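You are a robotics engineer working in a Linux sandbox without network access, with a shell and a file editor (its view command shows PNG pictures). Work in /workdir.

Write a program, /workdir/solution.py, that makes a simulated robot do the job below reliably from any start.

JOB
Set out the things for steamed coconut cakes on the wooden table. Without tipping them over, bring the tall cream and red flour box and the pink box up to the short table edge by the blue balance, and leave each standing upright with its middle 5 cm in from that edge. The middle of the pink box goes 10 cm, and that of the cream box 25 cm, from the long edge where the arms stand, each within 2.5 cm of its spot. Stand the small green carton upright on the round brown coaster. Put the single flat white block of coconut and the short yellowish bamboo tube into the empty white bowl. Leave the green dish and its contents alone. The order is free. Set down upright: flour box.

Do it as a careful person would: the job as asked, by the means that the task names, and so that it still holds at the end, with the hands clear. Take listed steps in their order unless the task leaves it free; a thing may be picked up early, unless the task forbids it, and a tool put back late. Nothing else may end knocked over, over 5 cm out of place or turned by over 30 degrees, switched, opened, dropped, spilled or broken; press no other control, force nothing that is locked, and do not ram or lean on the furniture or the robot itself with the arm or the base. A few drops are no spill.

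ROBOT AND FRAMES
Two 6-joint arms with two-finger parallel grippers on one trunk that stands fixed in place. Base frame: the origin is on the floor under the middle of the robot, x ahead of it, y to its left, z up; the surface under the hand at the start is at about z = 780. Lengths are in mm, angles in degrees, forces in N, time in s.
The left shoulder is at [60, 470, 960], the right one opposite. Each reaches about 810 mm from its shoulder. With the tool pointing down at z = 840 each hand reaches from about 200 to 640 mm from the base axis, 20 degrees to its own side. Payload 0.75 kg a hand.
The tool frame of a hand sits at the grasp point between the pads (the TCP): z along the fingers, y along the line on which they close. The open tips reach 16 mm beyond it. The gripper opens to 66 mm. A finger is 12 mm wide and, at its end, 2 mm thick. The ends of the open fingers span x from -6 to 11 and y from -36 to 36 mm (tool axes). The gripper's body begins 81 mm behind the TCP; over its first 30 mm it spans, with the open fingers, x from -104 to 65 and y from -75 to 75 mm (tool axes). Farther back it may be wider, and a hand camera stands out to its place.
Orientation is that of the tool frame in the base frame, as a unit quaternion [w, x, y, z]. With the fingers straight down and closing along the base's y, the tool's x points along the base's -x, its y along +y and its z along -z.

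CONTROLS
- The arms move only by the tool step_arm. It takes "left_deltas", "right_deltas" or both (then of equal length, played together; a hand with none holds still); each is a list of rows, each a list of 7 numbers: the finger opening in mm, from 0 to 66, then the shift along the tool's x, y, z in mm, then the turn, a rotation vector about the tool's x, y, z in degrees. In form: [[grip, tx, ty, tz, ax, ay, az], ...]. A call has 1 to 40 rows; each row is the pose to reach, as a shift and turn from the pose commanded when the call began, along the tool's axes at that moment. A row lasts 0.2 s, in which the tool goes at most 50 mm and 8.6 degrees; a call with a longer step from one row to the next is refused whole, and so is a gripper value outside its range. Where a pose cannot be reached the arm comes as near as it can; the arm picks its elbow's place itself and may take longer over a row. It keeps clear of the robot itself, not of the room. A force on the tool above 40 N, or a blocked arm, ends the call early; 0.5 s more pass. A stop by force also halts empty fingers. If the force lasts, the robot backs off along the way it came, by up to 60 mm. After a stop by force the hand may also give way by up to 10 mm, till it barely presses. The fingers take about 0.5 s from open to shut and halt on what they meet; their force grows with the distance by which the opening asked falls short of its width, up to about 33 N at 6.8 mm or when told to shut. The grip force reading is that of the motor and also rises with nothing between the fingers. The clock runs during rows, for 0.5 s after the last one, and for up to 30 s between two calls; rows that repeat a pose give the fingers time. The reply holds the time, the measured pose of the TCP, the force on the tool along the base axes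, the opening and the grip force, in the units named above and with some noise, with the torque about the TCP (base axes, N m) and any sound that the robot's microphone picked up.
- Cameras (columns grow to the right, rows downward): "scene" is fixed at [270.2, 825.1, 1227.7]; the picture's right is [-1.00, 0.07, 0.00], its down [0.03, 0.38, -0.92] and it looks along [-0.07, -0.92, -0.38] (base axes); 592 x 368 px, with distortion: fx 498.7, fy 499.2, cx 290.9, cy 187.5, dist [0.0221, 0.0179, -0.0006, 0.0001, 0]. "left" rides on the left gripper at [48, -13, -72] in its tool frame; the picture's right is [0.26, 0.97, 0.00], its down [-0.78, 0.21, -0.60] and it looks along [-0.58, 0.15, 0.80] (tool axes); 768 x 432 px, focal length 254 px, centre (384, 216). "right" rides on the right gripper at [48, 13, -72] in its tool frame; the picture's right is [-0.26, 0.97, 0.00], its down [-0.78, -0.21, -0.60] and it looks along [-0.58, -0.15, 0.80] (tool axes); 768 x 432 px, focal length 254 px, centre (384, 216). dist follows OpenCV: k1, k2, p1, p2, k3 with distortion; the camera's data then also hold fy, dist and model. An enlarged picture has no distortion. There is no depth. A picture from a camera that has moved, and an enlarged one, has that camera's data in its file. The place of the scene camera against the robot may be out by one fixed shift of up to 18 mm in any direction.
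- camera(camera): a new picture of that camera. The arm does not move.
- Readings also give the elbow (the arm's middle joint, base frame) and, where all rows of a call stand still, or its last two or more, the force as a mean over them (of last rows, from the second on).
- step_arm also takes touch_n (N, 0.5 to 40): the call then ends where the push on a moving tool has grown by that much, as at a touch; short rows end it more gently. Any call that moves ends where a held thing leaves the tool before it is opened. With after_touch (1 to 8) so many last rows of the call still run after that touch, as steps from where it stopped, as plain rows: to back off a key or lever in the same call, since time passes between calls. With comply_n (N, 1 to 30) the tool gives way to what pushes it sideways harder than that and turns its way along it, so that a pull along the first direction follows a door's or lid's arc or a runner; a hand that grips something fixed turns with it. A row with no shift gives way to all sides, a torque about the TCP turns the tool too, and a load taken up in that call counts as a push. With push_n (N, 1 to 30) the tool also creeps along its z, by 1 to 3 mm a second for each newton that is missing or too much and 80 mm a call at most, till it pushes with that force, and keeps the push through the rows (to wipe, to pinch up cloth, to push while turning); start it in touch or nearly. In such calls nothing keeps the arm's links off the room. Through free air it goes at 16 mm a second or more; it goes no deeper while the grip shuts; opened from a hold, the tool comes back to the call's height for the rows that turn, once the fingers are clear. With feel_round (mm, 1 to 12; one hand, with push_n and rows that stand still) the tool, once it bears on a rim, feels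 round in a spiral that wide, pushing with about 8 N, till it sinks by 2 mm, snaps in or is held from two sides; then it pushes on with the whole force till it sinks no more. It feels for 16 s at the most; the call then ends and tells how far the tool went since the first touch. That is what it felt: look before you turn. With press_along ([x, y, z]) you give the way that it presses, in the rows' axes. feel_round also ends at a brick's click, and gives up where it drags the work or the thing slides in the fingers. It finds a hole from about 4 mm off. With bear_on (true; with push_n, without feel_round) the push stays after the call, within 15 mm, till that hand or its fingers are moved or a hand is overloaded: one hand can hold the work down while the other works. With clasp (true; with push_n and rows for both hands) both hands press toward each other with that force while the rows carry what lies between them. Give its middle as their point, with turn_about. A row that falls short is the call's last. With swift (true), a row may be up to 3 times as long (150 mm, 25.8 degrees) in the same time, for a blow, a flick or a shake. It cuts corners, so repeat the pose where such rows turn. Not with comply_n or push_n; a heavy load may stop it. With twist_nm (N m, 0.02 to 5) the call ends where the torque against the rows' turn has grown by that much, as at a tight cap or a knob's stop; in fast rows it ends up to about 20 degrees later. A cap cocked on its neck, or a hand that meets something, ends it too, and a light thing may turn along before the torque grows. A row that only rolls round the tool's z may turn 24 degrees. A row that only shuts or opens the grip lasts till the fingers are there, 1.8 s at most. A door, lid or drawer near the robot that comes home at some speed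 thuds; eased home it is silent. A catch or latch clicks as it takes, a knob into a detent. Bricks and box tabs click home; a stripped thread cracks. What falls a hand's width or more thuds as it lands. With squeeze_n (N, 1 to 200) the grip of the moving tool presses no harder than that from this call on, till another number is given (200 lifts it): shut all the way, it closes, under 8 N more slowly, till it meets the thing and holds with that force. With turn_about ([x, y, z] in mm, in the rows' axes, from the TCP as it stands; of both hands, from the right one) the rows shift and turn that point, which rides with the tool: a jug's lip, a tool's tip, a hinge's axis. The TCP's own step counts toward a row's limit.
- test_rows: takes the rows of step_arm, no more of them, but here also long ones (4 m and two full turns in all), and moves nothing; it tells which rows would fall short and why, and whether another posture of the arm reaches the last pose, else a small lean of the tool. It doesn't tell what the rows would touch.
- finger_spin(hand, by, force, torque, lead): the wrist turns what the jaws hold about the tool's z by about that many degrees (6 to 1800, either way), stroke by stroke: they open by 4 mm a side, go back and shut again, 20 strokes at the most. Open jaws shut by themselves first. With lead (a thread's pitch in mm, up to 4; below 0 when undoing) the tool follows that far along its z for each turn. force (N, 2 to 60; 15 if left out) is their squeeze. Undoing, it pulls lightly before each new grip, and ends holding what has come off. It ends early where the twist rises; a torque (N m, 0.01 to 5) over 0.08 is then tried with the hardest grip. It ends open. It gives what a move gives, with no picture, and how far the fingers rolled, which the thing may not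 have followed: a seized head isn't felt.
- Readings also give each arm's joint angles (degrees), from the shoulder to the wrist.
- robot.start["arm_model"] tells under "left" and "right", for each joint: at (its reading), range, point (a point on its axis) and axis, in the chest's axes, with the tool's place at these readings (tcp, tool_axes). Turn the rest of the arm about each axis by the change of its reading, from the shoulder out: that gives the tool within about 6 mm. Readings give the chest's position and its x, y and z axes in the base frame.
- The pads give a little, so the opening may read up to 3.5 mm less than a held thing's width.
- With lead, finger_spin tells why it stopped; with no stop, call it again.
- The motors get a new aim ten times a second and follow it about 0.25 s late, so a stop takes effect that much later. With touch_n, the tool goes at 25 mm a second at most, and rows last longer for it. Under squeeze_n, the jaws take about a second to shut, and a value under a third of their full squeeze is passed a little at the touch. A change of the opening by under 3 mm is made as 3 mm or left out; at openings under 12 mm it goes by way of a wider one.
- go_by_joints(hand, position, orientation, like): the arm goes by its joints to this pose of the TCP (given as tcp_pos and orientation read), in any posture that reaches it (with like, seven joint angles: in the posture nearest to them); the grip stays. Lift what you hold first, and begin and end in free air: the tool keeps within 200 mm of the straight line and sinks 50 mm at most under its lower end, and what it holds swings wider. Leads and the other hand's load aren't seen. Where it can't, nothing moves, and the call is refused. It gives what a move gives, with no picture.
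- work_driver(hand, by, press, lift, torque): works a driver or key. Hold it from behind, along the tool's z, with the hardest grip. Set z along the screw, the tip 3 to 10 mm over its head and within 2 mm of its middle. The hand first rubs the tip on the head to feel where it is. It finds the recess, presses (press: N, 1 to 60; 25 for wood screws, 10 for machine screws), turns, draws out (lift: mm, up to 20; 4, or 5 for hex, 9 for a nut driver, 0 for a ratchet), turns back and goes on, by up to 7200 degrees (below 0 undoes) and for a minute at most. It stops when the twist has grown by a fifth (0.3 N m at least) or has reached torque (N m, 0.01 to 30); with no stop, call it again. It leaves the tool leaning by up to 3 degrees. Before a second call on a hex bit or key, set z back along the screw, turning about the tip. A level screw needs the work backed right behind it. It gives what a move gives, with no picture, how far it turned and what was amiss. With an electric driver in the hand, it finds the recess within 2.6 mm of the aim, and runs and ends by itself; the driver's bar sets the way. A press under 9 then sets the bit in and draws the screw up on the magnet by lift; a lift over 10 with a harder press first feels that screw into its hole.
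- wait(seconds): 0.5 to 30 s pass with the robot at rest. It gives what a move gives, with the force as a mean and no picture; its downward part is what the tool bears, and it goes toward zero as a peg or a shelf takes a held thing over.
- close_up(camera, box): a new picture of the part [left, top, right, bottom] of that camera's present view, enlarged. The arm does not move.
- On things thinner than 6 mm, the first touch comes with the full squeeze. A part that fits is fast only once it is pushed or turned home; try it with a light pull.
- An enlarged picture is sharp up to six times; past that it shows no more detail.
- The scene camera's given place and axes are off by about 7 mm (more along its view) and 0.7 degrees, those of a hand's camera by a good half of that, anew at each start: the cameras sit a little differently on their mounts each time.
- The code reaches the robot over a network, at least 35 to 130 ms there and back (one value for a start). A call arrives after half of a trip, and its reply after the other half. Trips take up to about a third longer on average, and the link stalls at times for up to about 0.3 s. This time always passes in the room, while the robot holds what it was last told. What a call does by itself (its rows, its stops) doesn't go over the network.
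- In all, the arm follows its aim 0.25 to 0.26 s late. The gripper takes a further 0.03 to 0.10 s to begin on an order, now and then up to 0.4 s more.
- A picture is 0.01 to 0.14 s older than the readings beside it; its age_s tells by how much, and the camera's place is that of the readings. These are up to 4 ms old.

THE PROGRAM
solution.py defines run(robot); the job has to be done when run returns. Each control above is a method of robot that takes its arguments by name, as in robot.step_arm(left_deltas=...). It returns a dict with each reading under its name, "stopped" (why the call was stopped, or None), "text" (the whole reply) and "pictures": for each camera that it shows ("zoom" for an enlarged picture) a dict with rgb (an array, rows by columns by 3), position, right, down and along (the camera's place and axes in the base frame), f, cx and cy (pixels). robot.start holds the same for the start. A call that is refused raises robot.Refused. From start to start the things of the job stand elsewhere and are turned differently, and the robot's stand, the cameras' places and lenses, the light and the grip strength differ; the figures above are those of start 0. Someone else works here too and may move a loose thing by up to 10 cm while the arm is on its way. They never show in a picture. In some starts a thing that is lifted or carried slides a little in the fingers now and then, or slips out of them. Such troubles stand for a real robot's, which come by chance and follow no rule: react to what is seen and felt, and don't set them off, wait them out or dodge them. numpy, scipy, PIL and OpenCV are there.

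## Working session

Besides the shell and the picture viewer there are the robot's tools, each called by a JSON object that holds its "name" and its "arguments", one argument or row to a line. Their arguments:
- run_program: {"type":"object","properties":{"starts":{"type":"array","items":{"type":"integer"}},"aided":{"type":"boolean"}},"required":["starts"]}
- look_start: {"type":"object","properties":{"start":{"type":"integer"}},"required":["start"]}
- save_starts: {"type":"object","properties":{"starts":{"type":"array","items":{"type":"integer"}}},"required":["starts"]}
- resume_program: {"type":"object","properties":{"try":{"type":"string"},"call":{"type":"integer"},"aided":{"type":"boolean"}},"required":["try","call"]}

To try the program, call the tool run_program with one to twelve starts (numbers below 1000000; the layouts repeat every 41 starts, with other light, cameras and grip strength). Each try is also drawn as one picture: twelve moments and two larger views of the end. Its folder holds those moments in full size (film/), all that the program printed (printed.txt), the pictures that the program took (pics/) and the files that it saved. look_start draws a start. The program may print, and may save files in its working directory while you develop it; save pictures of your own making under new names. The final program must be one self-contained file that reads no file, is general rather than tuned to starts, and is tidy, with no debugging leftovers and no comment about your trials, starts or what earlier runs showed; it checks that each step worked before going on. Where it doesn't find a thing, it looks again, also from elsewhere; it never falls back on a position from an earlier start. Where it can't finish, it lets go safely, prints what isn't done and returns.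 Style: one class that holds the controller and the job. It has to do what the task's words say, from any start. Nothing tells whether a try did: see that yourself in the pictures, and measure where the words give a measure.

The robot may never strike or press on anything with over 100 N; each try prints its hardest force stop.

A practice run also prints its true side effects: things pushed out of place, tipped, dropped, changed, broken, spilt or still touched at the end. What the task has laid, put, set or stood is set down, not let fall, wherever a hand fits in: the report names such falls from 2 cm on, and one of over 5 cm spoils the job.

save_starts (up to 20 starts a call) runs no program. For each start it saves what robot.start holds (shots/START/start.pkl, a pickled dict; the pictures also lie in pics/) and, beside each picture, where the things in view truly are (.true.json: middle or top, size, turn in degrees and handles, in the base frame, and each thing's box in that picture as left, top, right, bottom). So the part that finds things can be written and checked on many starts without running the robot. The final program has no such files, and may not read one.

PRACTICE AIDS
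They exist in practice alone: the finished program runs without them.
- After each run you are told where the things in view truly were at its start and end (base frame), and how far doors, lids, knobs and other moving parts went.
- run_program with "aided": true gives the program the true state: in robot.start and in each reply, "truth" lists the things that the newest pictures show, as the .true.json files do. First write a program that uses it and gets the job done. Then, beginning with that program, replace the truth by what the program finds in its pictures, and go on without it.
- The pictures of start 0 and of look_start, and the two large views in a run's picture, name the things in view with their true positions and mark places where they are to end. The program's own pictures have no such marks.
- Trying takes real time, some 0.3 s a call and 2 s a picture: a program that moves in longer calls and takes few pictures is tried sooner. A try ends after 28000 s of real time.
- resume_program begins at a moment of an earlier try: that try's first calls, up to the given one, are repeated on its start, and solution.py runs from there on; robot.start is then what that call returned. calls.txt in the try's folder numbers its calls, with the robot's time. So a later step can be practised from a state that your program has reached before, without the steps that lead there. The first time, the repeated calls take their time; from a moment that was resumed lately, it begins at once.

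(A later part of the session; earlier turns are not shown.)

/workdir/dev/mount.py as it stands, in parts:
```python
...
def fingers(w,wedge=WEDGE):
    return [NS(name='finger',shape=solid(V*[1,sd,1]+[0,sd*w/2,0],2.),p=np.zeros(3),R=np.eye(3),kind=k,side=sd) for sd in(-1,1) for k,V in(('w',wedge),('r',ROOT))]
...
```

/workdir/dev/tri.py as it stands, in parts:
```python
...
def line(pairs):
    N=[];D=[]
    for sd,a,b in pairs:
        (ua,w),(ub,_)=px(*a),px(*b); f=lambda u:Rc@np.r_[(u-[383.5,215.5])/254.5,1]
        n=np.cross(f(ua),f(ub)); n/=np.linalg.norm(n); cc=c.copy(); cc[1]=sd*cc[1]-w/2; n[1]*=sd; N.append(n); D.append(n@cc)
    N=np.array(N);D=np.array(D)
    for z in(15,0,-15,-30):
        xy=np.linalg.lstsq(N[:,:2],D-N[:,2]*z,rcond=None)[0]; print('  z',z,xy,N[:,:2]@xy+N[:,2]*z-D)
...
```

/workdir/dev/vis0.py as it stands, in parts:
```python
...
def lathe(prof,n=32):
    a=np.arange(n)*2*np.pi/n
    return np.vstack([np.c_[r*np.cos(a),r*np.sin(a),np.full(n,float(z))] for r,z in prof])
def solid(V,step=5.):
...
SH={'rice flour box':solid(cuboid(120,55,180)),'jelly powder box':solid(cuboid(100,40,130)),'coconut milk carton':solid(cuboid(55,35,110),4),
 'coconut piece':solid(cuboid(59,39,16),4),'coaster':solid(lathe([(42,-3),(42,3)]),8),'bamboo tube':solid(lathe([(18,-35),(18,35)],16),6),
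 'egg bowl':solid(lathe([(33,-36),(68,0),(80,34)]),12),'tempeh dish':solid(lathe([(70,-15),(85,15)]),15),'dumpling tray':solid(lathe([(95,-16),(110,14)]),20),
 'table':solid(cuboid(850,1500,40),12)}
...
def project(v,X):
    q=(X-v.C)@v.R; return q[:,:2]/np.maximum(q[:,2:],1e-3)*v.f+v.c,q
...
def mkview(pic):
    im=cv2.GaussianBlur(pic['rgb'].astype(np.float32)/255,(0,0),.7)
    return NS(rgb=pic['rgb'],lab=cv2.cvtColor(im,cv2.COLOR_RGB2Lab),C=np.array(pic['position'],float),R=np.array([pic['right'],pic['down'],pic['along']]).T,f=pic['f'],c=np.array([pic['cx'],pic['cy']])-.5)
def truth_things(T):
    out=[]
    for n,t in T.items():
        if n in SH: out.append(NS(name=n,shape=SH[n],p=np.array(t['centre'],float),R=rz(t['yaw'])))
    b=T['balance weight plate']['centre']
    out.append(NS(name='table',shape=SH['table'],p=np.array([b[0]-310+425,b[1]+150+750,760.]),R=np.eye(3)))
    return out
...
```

View /workdir/view/a.png

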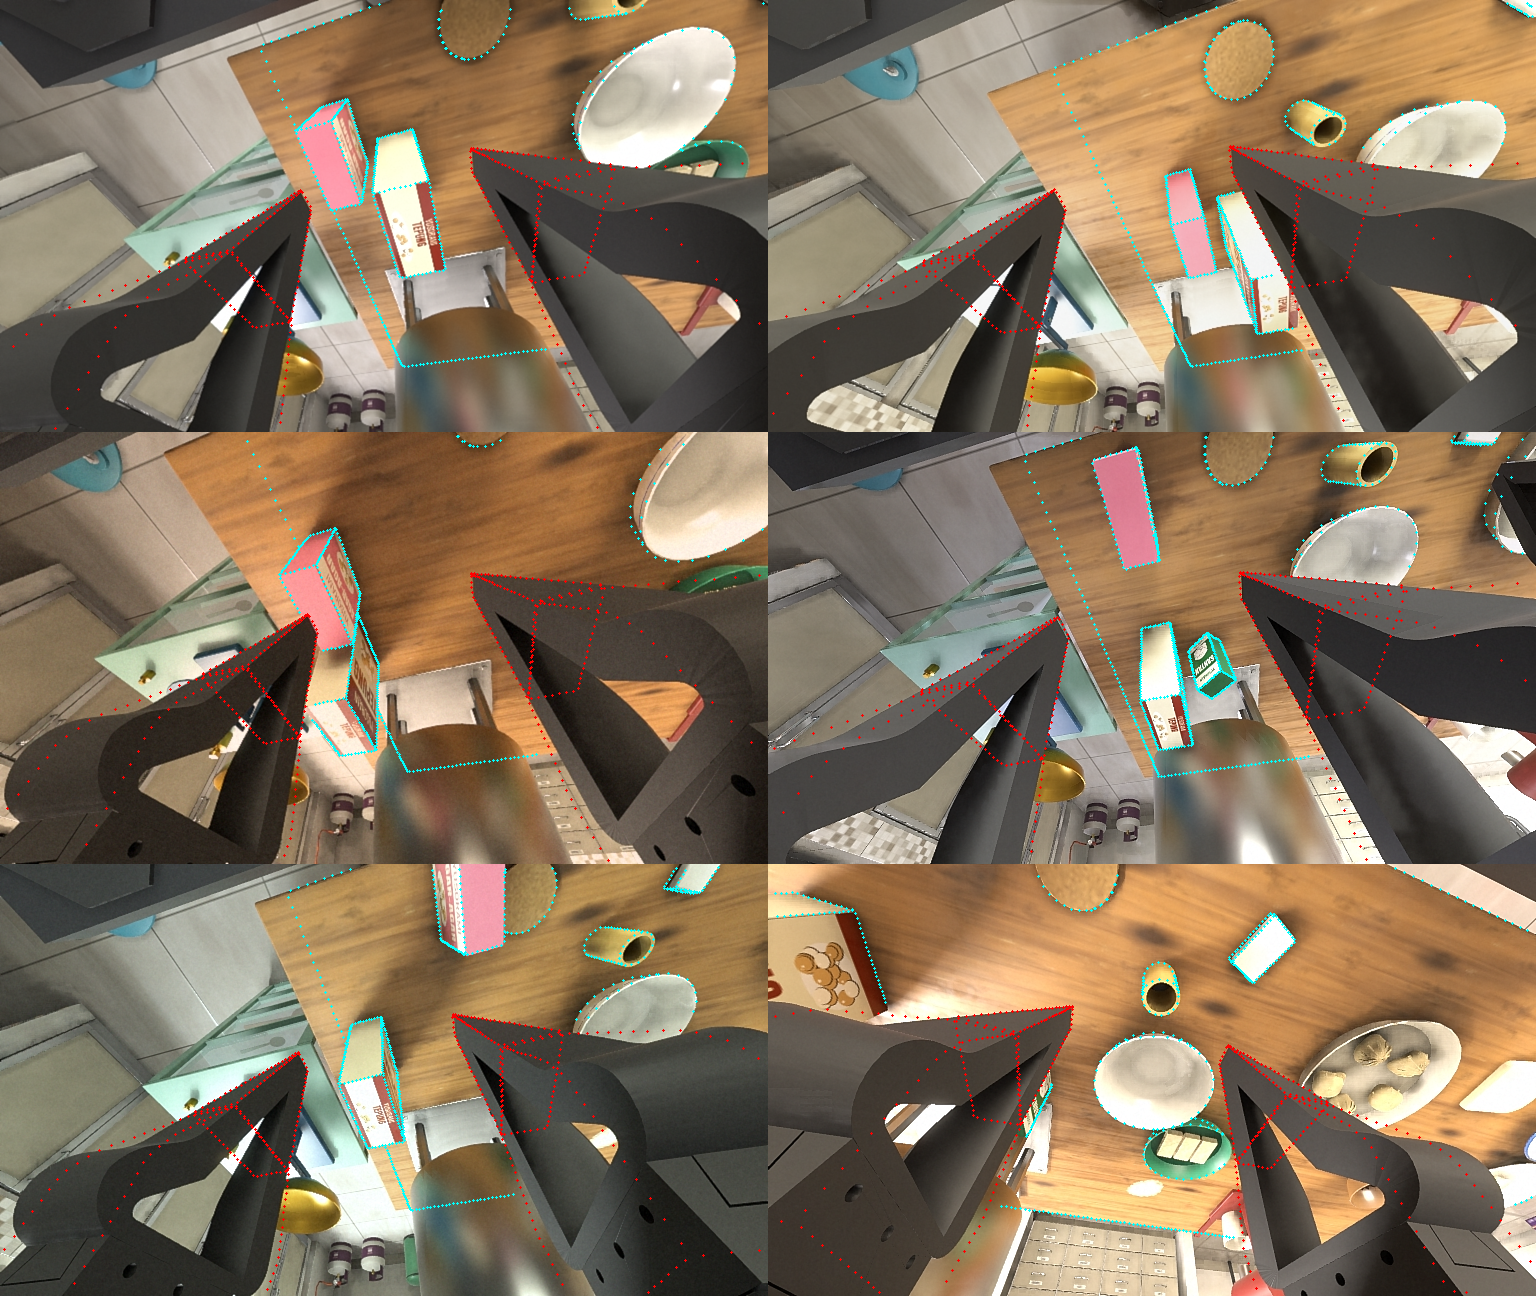

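```bash
cd /workdir; sed -i "s/LAY\[19\].*/LAY[19]['balance weight plate']={'centre':[510,-550,861]}/; s/LAY\[22\].*/LAY[22]['balance weight plate']={'centre':[560,-550,861]}/; s/LAY\[28\].*/LAY[28]['balance weight plate']={'centre':[510,-550,861]}/; s/LAY\[30\].*/LAY[30]['balance weight plate']={'centre':[510,-550,861]}/; s/LAY\[37\].*/LAY[37]['balance weight plate']={'centre':[510,-500,861]}/" dev/calib0.py; python3 dev/calib0.py
cat > dev/rect.py <<'EOF'
import sys; sys.path.insert(0,'dev')
from vis0 import *
LAY,O=pickle.load(open('dev/starts.pkl','rb'))
ims=[]
for o in O:
    if o.h=='right' and o.s in(19,22,28,30,37,8,27,7):
        d=pickle.load(open(f'shots/{o.s}/start.pkl','rb')); v=mkview(d['pictures'][o.h]); v.C,v.R=o.C,o.R
        b=LAY[o.s%41]['balance weight plate']['centre']; x0,y0=b[0]-310,b[1]+150
        x,y=np.meshgrid(np.arange(300,750.),np.arange(-20,430.))
        uv=project(v,np.c_[x.ravel()+x0,y.ravel()+y0,np.full(x.size,783.)])[0].astype(np.float32).reshape(*x.shape,2)
        im=cv2.remap(v.rgb[:,:,::-1],uv[...,0],uv[...,1],cv2.INTER_CUBIC)
        for a in range(0,450,50):
            for c in range(20,450,50): cv2.circle(im,(a,c),2,(255,0,0),-1)
        ims.append(im)
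cv2.imwrite('view/a.png',np.vstack([np.hstack(ims[:4]),np.hstack(ims[4:8])]))
EOF
python3 dev/rect.py
```

```text
no table 19
no table 22
no table 28
no table 30
no table 37
[-0.7 -0.7  0.7 -0.7 -0.1 -0.   6.1] [2.5 3.8 1.6 1.8 2.  2.  0.9] [ -6.4 -11.1  -3.6  -5.4  -6.   -5.5   2.3] [6.6 7.8 5.8 4.7 3.9 4.  7.2]
```

View /workdir/view/a.png

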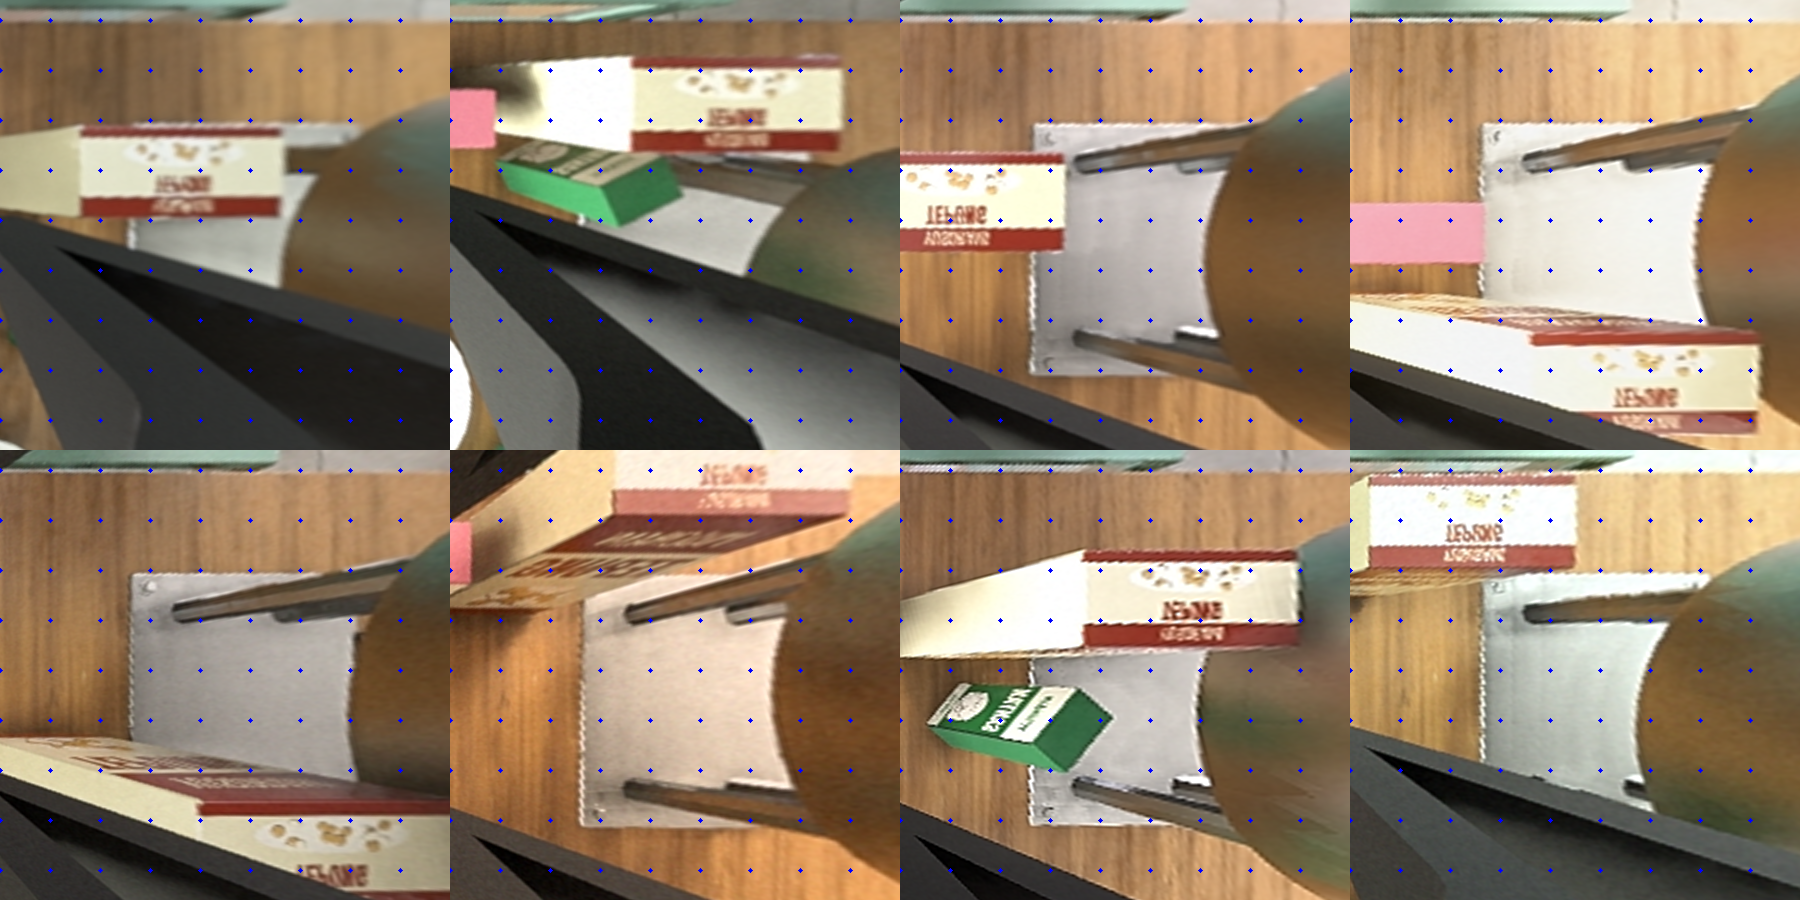

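```bash
cd /workdir; cat > dev/ov.py <<'EOF'
import sys; sys.path.insert(0,'dev')
from vis0 import *
LAY,O=pickle.load(open('dev/starts.pkl','rb'))
def ring(im,v,c,r,z,k,col=(255,255,0)):
    a=np.linspace(0,6.283,60); X=np.c_[c[0]+r*np.cos(a),c[1]+r*np.sin(a),z+0*a]; uv,q=project(v,X)
    for u in uv[q[:,2]>10]: cv2.circle(im,tuple(np.round((u+.5)*k-.5).astype(int).tolist()),1,col,-1)
ims=[]
for s in(6,2,4,14):
    d=pickle.load(open(f'shots/{s}/start.pkl','rb')); v=mkview(d['pictures']['scene']); T=LAY[s]
    b=T['balance weight plate']['centre']; x0,y0=b[0]-310,b[1]+150
    k=1.5; im=cv2.resize(v.rgb[:,:,::-1],None,fx=k,fy=k,interpolation=cv2.INTER_CUBIC)
    for r,z in((125,900),(125,1150),(15,1200)): ring(im,v,(x0+530,y0+230),r,z,k)
    for X in [(432,103),(432,356),(628,103),(628,356),(0,0)]: ring(im,v,(x0+X[0],y0+X[1]),2,783,k,(0,0,255))
    ring(im,v,T['egg bowl']['centre'],80,850,k)
    ims.append(im)
cv2.imwrite('view/a.png',np.vstack([np.hstack(ims[:2]),np.hstack(ims[2:])]))
s,T,L=pickle.load(open('runs/006_start5/log.pkl','rb')); O=pickle.load(open('runs/006_start5/cams.pkl','rb'))
ims=[]
for o in O:
    if o.i in(95,98,70,38):
        v=mkview(L[o.i][4]['pictures'][o.h]); v.C,v.R=o.C,o.R;k=1.25
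        im=cv2.resize(v.rgb[:,:,::-1],None,fx=k,fy=k,interpolation=cv2.INTER_CUBIC)
        for r,z in((125,900),(125,1150)): ring(im,v,(730,-170),r,z,k)
        for r,z in((80,850),(30,788)): ring(im,v,T['egg bowl']['centre'],r,z,k)
        for r,z in((19.5,850),(13,850),(19.5,780)): ring(im,v,T['bamboo tube']['centre'],r,z,k)
        for r,z in((110,810),): ring(im,v,T['dumpling tray']['centre'],r,z,k)
        for r,z in((85,810),): ring(im,v,T['tempeh dish']['centre'],r,z,k)
        ims.append(im)
cv2.imwrite('view/b.png',np.vstack([np.hstack(ims[:2]),np.hstack(ims[2:])]))
EOF
python3 dev/ov.py
```

```text
(no output)
```

View /workdir/view/a.png

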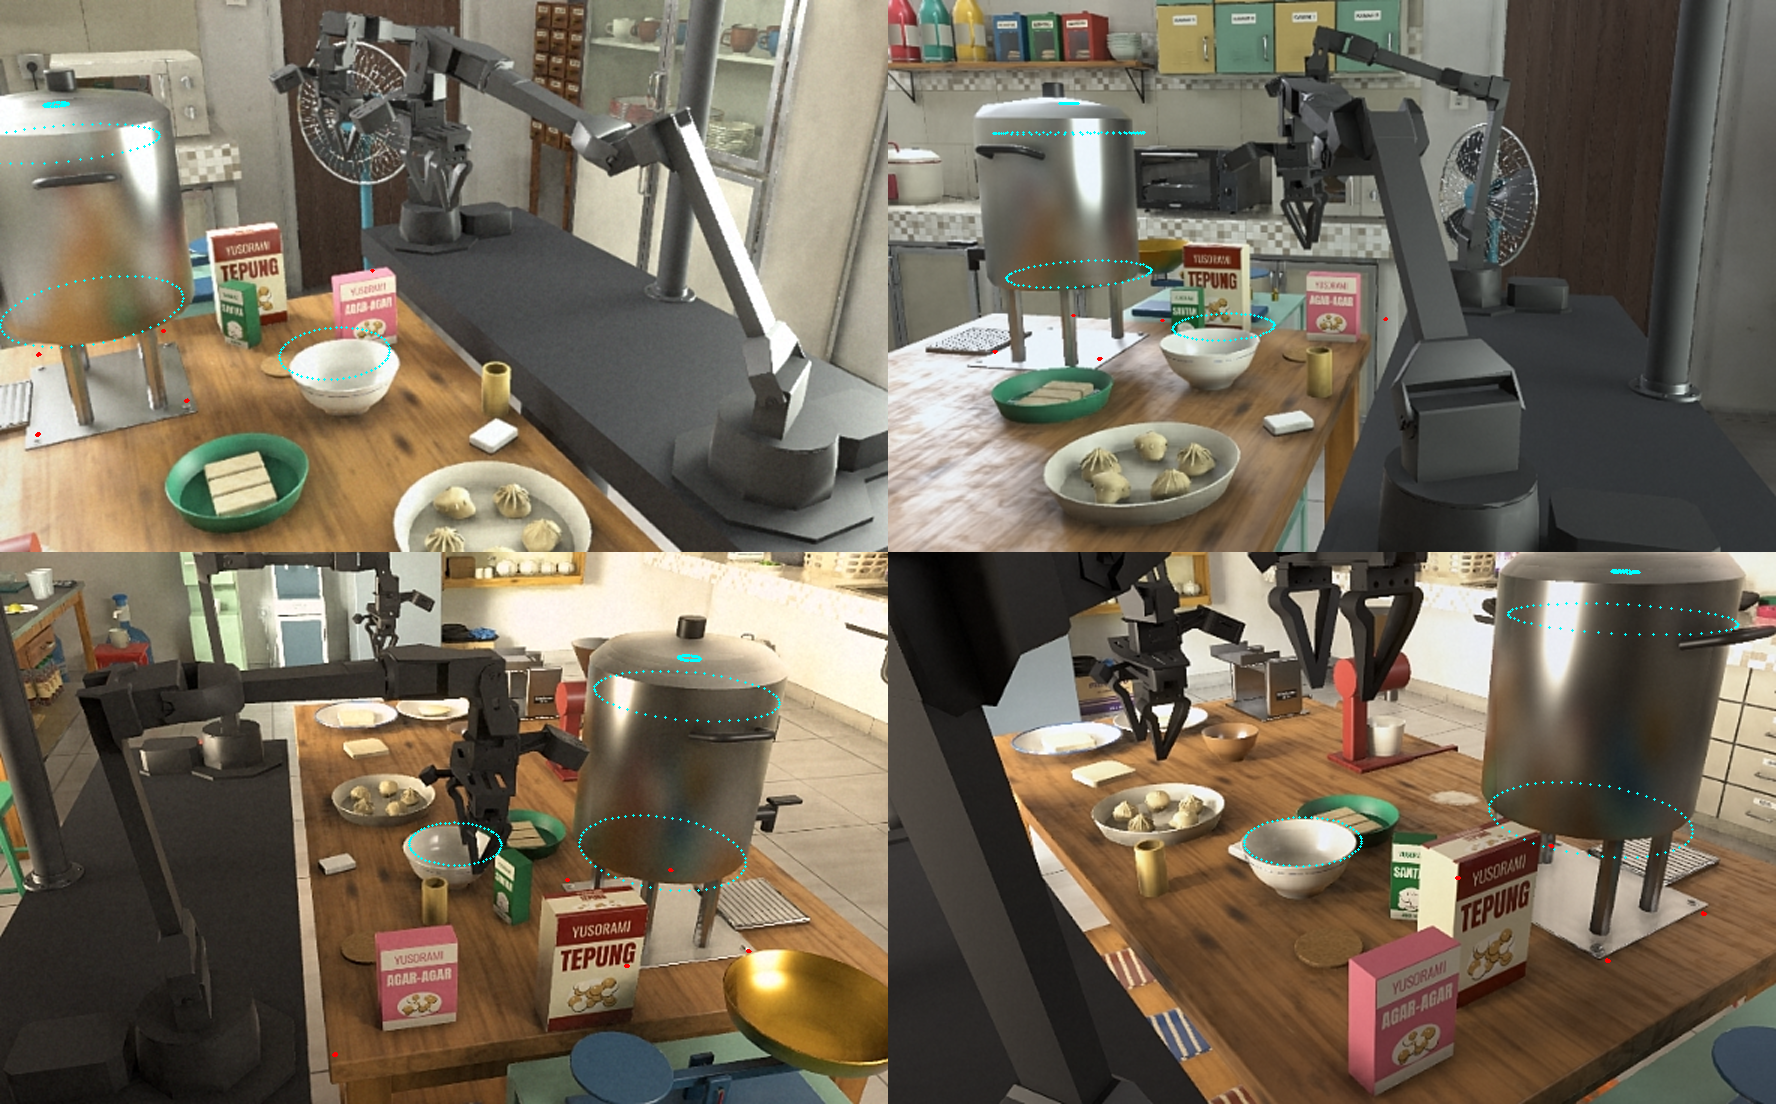

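View /workdir/view/b.png

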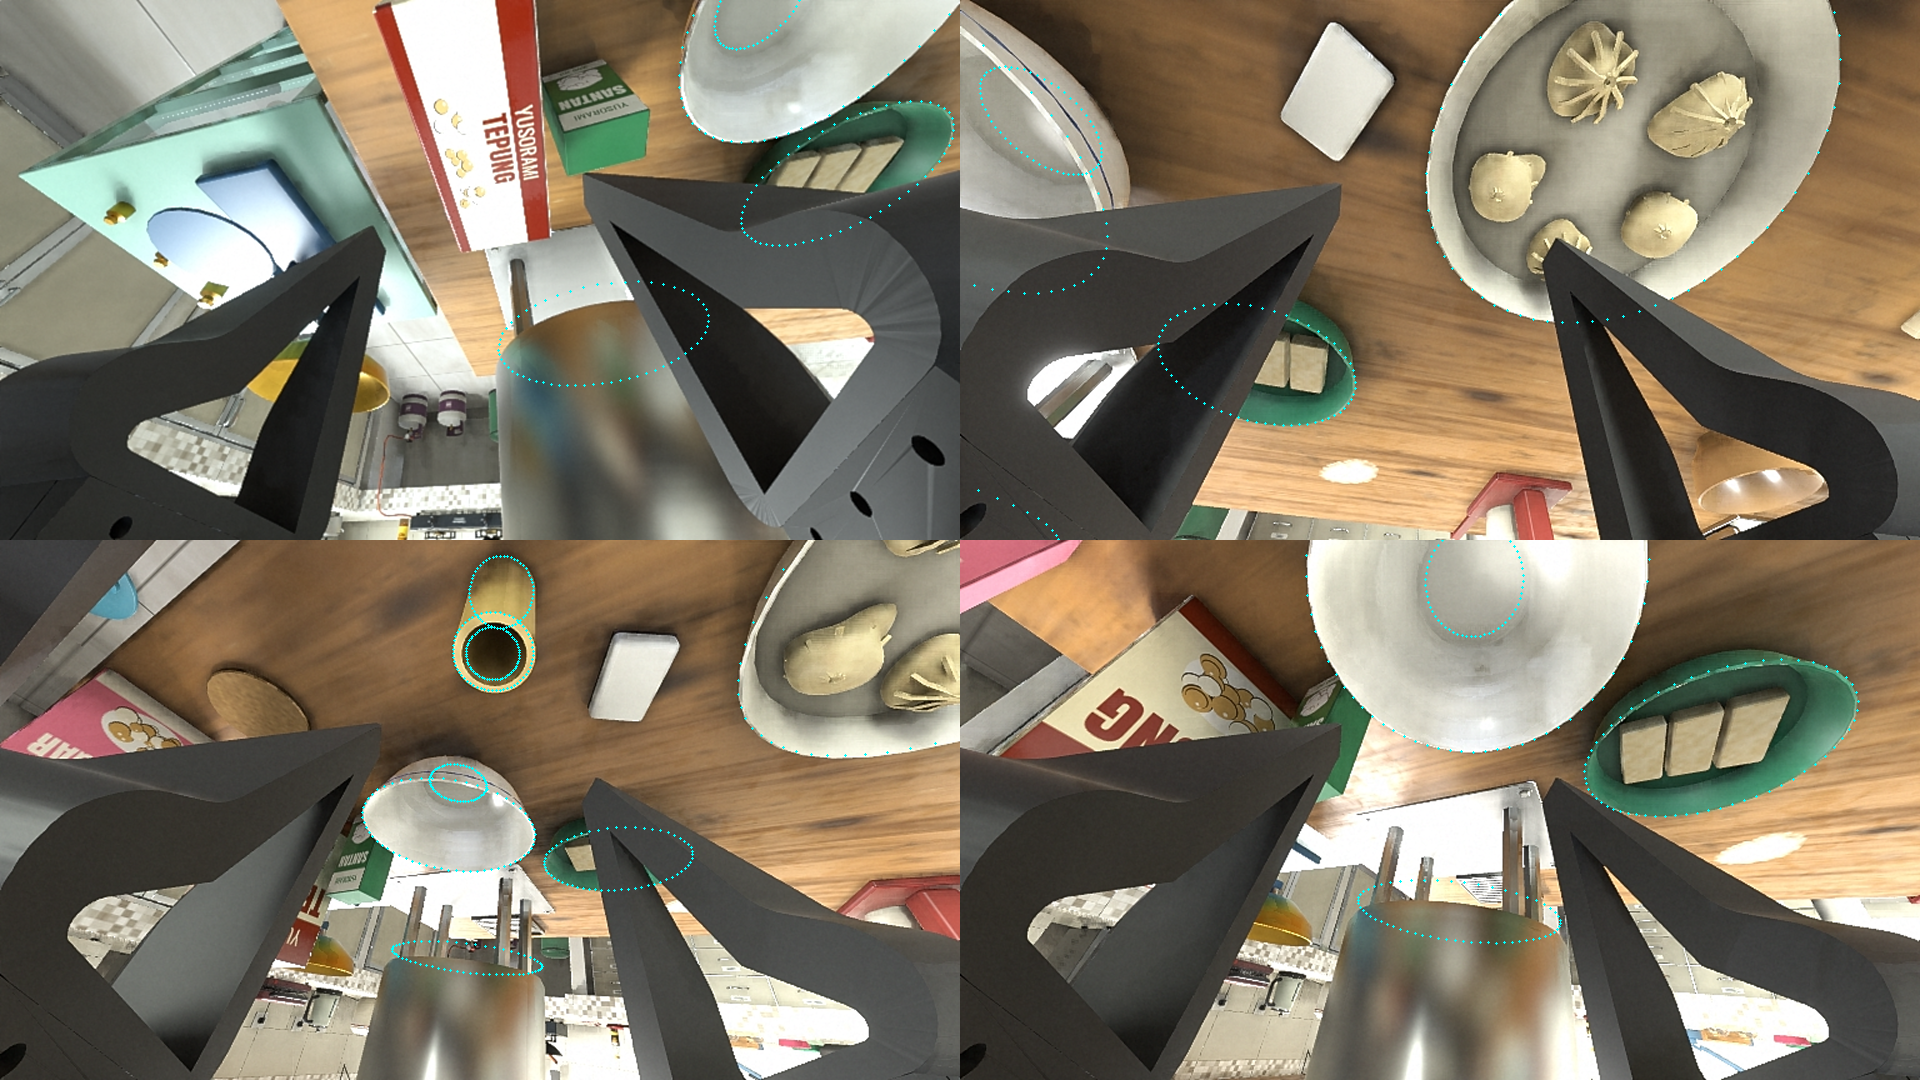

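```bash
cd /workdir; cat > dev/stats.py <<'EOF'
import sys,time; sys.path.insert(0,'dev')
import mount
from mount import *
mount.WEDGE+=[-2.1,0,.5]; mount.ROOT+=[-2.1,0,.5]
SH['bamboo tube']=solid(lathe([(20,-35),(20,35)],16),6)
LAY,O=pickle.load(open('dev/starts.pkl','rb'))
D=[]
for o in O:
    if o.sc>.5: D.append((o,pickle.load(open(f'shots/{o.s}/start.pkl','rb'))['pictures'][o.h],LAY[o.s%41]))
for d in('5','13','16'):
    s,T,L=pickle.load(open(f'runs/006_start{d}/log.pkl','rb'))
    for o in pickle.load(open(f'runs/006_start{d}/cams.pkl','rb')):
        o.s=int(d)
        if o.sc>.5: D.append((o,L[o.i][4]['pictures'][o.h],T))
def hullmask(v,t):
    uv,q=project(v,t.shape.V@t.R.T+t.p); m=np.zeros((432,768),np.uint8)
    if t.name=='table':
        x,y=np.meshgrid(np.arange(768),np.arange(432)); d=np.dstack([(x-383.5)/254.5,(y-215.5)/254.5,0*x+1])@v.R.T; k=(780-v.C[2])/d[...,2]; X=v.C+d*k[...,None]-t.p
        return ((k>0)&(X[...,0]>-420)&(X[...,0]<0)&(X[...,1]>-745)&(X[...,1]<0)).astype(np.uint8)
    if (q[:,2]>1).sum()>2: cv2.fillConvexPoly(m,cv2.convexHull(uv[q[:,2]>1].clip(-9000,9000).astype(np.int32)),1)
    return m
lsd=cv2.createLineSegmentDetector(); E=[]; PX={}
for o,pic,T in D:
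    v=mkview(pic); v.C,v.R=o.C,o.R; things=truth_things(T); dR=Rot.from_rotvec(o.x[3:]).as_matrix()
    F=fingers(o.w)
    for f in F: f.p=o.tcp+o.x[:3]; f.R=dR@o.Rt
    fm=cv2.dilate(sum(hullmask(v,f) for f in F).clip(0,1),np.ones((9,9)))
    S=lsd.detect(cv2.cvtColor(pic['rgb'],cv2.COLOR_RGB2GRAY))[0].reshape(-1,2,2); ln=np.linalg.norm(S[:,0]-S[:,1],axis=1); mid=S.mean(1).astype(int).clip(0,[767,431])
    k=(ln>14)&(fm[mid[:,1],mid[:,0]]==0); S,ln=S[k],ln[k]
    r=np.dstack([(S-v.c)/v.f,np.ones((len(S),2))]); R0=dR.T@v.R
    N=np.cross(r[:,0],r[:,1]); N=N/np.linalg.norm(N,axis=1,keepdims=True)@R0.T
    g=np.radians(np.stack(np.meshgrid(*[np.arange(-9,9.1,1.)]*3),-1).reshape(-1,3)); Rg=Rot.from_rotvec(g).as_matrix()
    e=np.abs(np.einsum('gij,nj->gni',Rg,N)).min(2); sc=(np.exp(-.5*(e/.015)**2)*np.minimum(ln,100)).sum(1)*np.exp(-.5*(g**2).sum(1)/.25**2); R=Rg[sc.argmax()]
    for sig in(.015,.01,.007,.007,.007):
        n=N@R.T; a=np.abs(n).argmin(1); e=n[np.arange(len(n)),a]; J=np.cross(n,np.eye(3)[a]); w=np.minimum(ln,100)/(1+(e/sig)**2)**2
        R=Rot.from_rotvec(-np.linalg.solve(J.T@(J*w[:,None]),J.T@(w*e))).as_matrix()@R
    E.append(np.r_[Rot.from_matrix(R@dR.T).as_rotvec(degrees=True),len(S)])
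    if np.linalg.norm(E[-1][:3])>1: print(o.s,o.h,getattr(o,'i',''),E[-1],'sd',np.degrees(o.sd[3:]))
    M={t.name:hullmask(v,t) for t in things}; im=cv2.GaussianBlur(pic['rgb'].astype(np.float32),(0,0),1)
    for n,m in M.items():
        oth=cv2.dilate(sum(x for k,x in M.items() if k not in(n,'table')).clip(0,1),np.ones((5,5)))
        px=im[(cv2.erode(m,np.ones((5,5)))>0)&(oth==0)&(fm==0)]
        if len(px)>100: PX.setdefault(n,{})[len(E)]=px[np.random.choice(len(px),300)]
E=np.array(E); print(np.percentile(np.abs(E),[50,80,95,100],axis=0).round(2).tolist())
pickle.dump(PX,open('dev/px.pkl','wb'))
EOF
time python3 dev/stats.py
cat > dev/plotpx.py <<'EOF'
import pickle,numpy as np,cv2
PX=pickle.load(open('dev/px.pkl','rb')); W={k:np.median(p,0) for k,p in PX['table'].items()}
w=np.array(list(W.values())); print(np.percentile(np.c_[np.log(w[:,0]/w[:,1]),np.log(w[:,2]/w[:,1]),w[:,1]],[0,5,50,95,100],axis=0).round(2))
ims=[]
for n,P in PX.items():
    im=np.full((400,380,3),200,np.uint8)
    for a in np.arange(-1.5,1.6,.25):
        cv2.line(im,(int(220+a*150),0),(int(220+a*150),400),(170,170,170) if a else (0,0,0)); cv2.line(im,(0,int(200-a*150)),(400,int(200-a*150)),(170,170,170) if a else (0,0,0))
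    L=[]
    for k,p in P.items():
        if k not in W: continue
        l=np.log(p+8)-np.log(W[k]+8); L.append(l[:,1])
        for c,x in zip(p[:120],l): cv2.circle(im,(int(220+(x[0]-x[1])*150),int(200-(x[2]-x[1])*150)),0,c[::-1].tolist(),-1)
    cv2.putText(im,n+' L '+str(np.percentile(np.concatenate(L),[5,50,95]).round(1)),(3,15),0,.45,(0,0,0)); ims.append(im)
cv2.imwrite('view/a.png',np.vstack([np.hstack(ims[:5]),np.hstack(ims[5:10])]))
EOF
python3 dev/plotpx.py
```

```text
5 left 74 [  0.2   1.3  -0.2 238. ] sd [0.2 0.3 0.2]
13 left 60 [ -1.1  -0.2   0.4 175. ] sd [0.6 0.5 0.2]
13 left 74 [  0.1  -1.5  -0.2 140. ] sd [0.3 0.4 0.3]
13 left 78 [  0.3  -1.7  -0.1 121. ] sd [0.2 0.4 0.1]
16 left 70 [ -0.3  -2.7  -0.3 212. ] sd [0.3 0.1 0.2]
16 left 74 [ -0.3  -4.    0.2 115. ] sd [0.4 0.3 0.2]
16 left 78 [  0.5  -1.5  -0.4 147. ] sd [0.2 0.3 0.2]
[[0.14, 0.12, 0.1, 240.0], [0.29, 0.24, 0.19, 278.0], [0.4, 0.58, 0.35, 308.0], [1.07, 4.02, 0.81, 371.0]]
[[  0.22  -0.61  69.89]
 [  0.24  -0.56  86.67]
 [  0.32  -0.48 108.33]
 [  0.4   -0.38 132.99]
 [  0.43  -0.33 162.89]]
real	0m34.736s
user	0m33.228s
sys	0m1.523s
```

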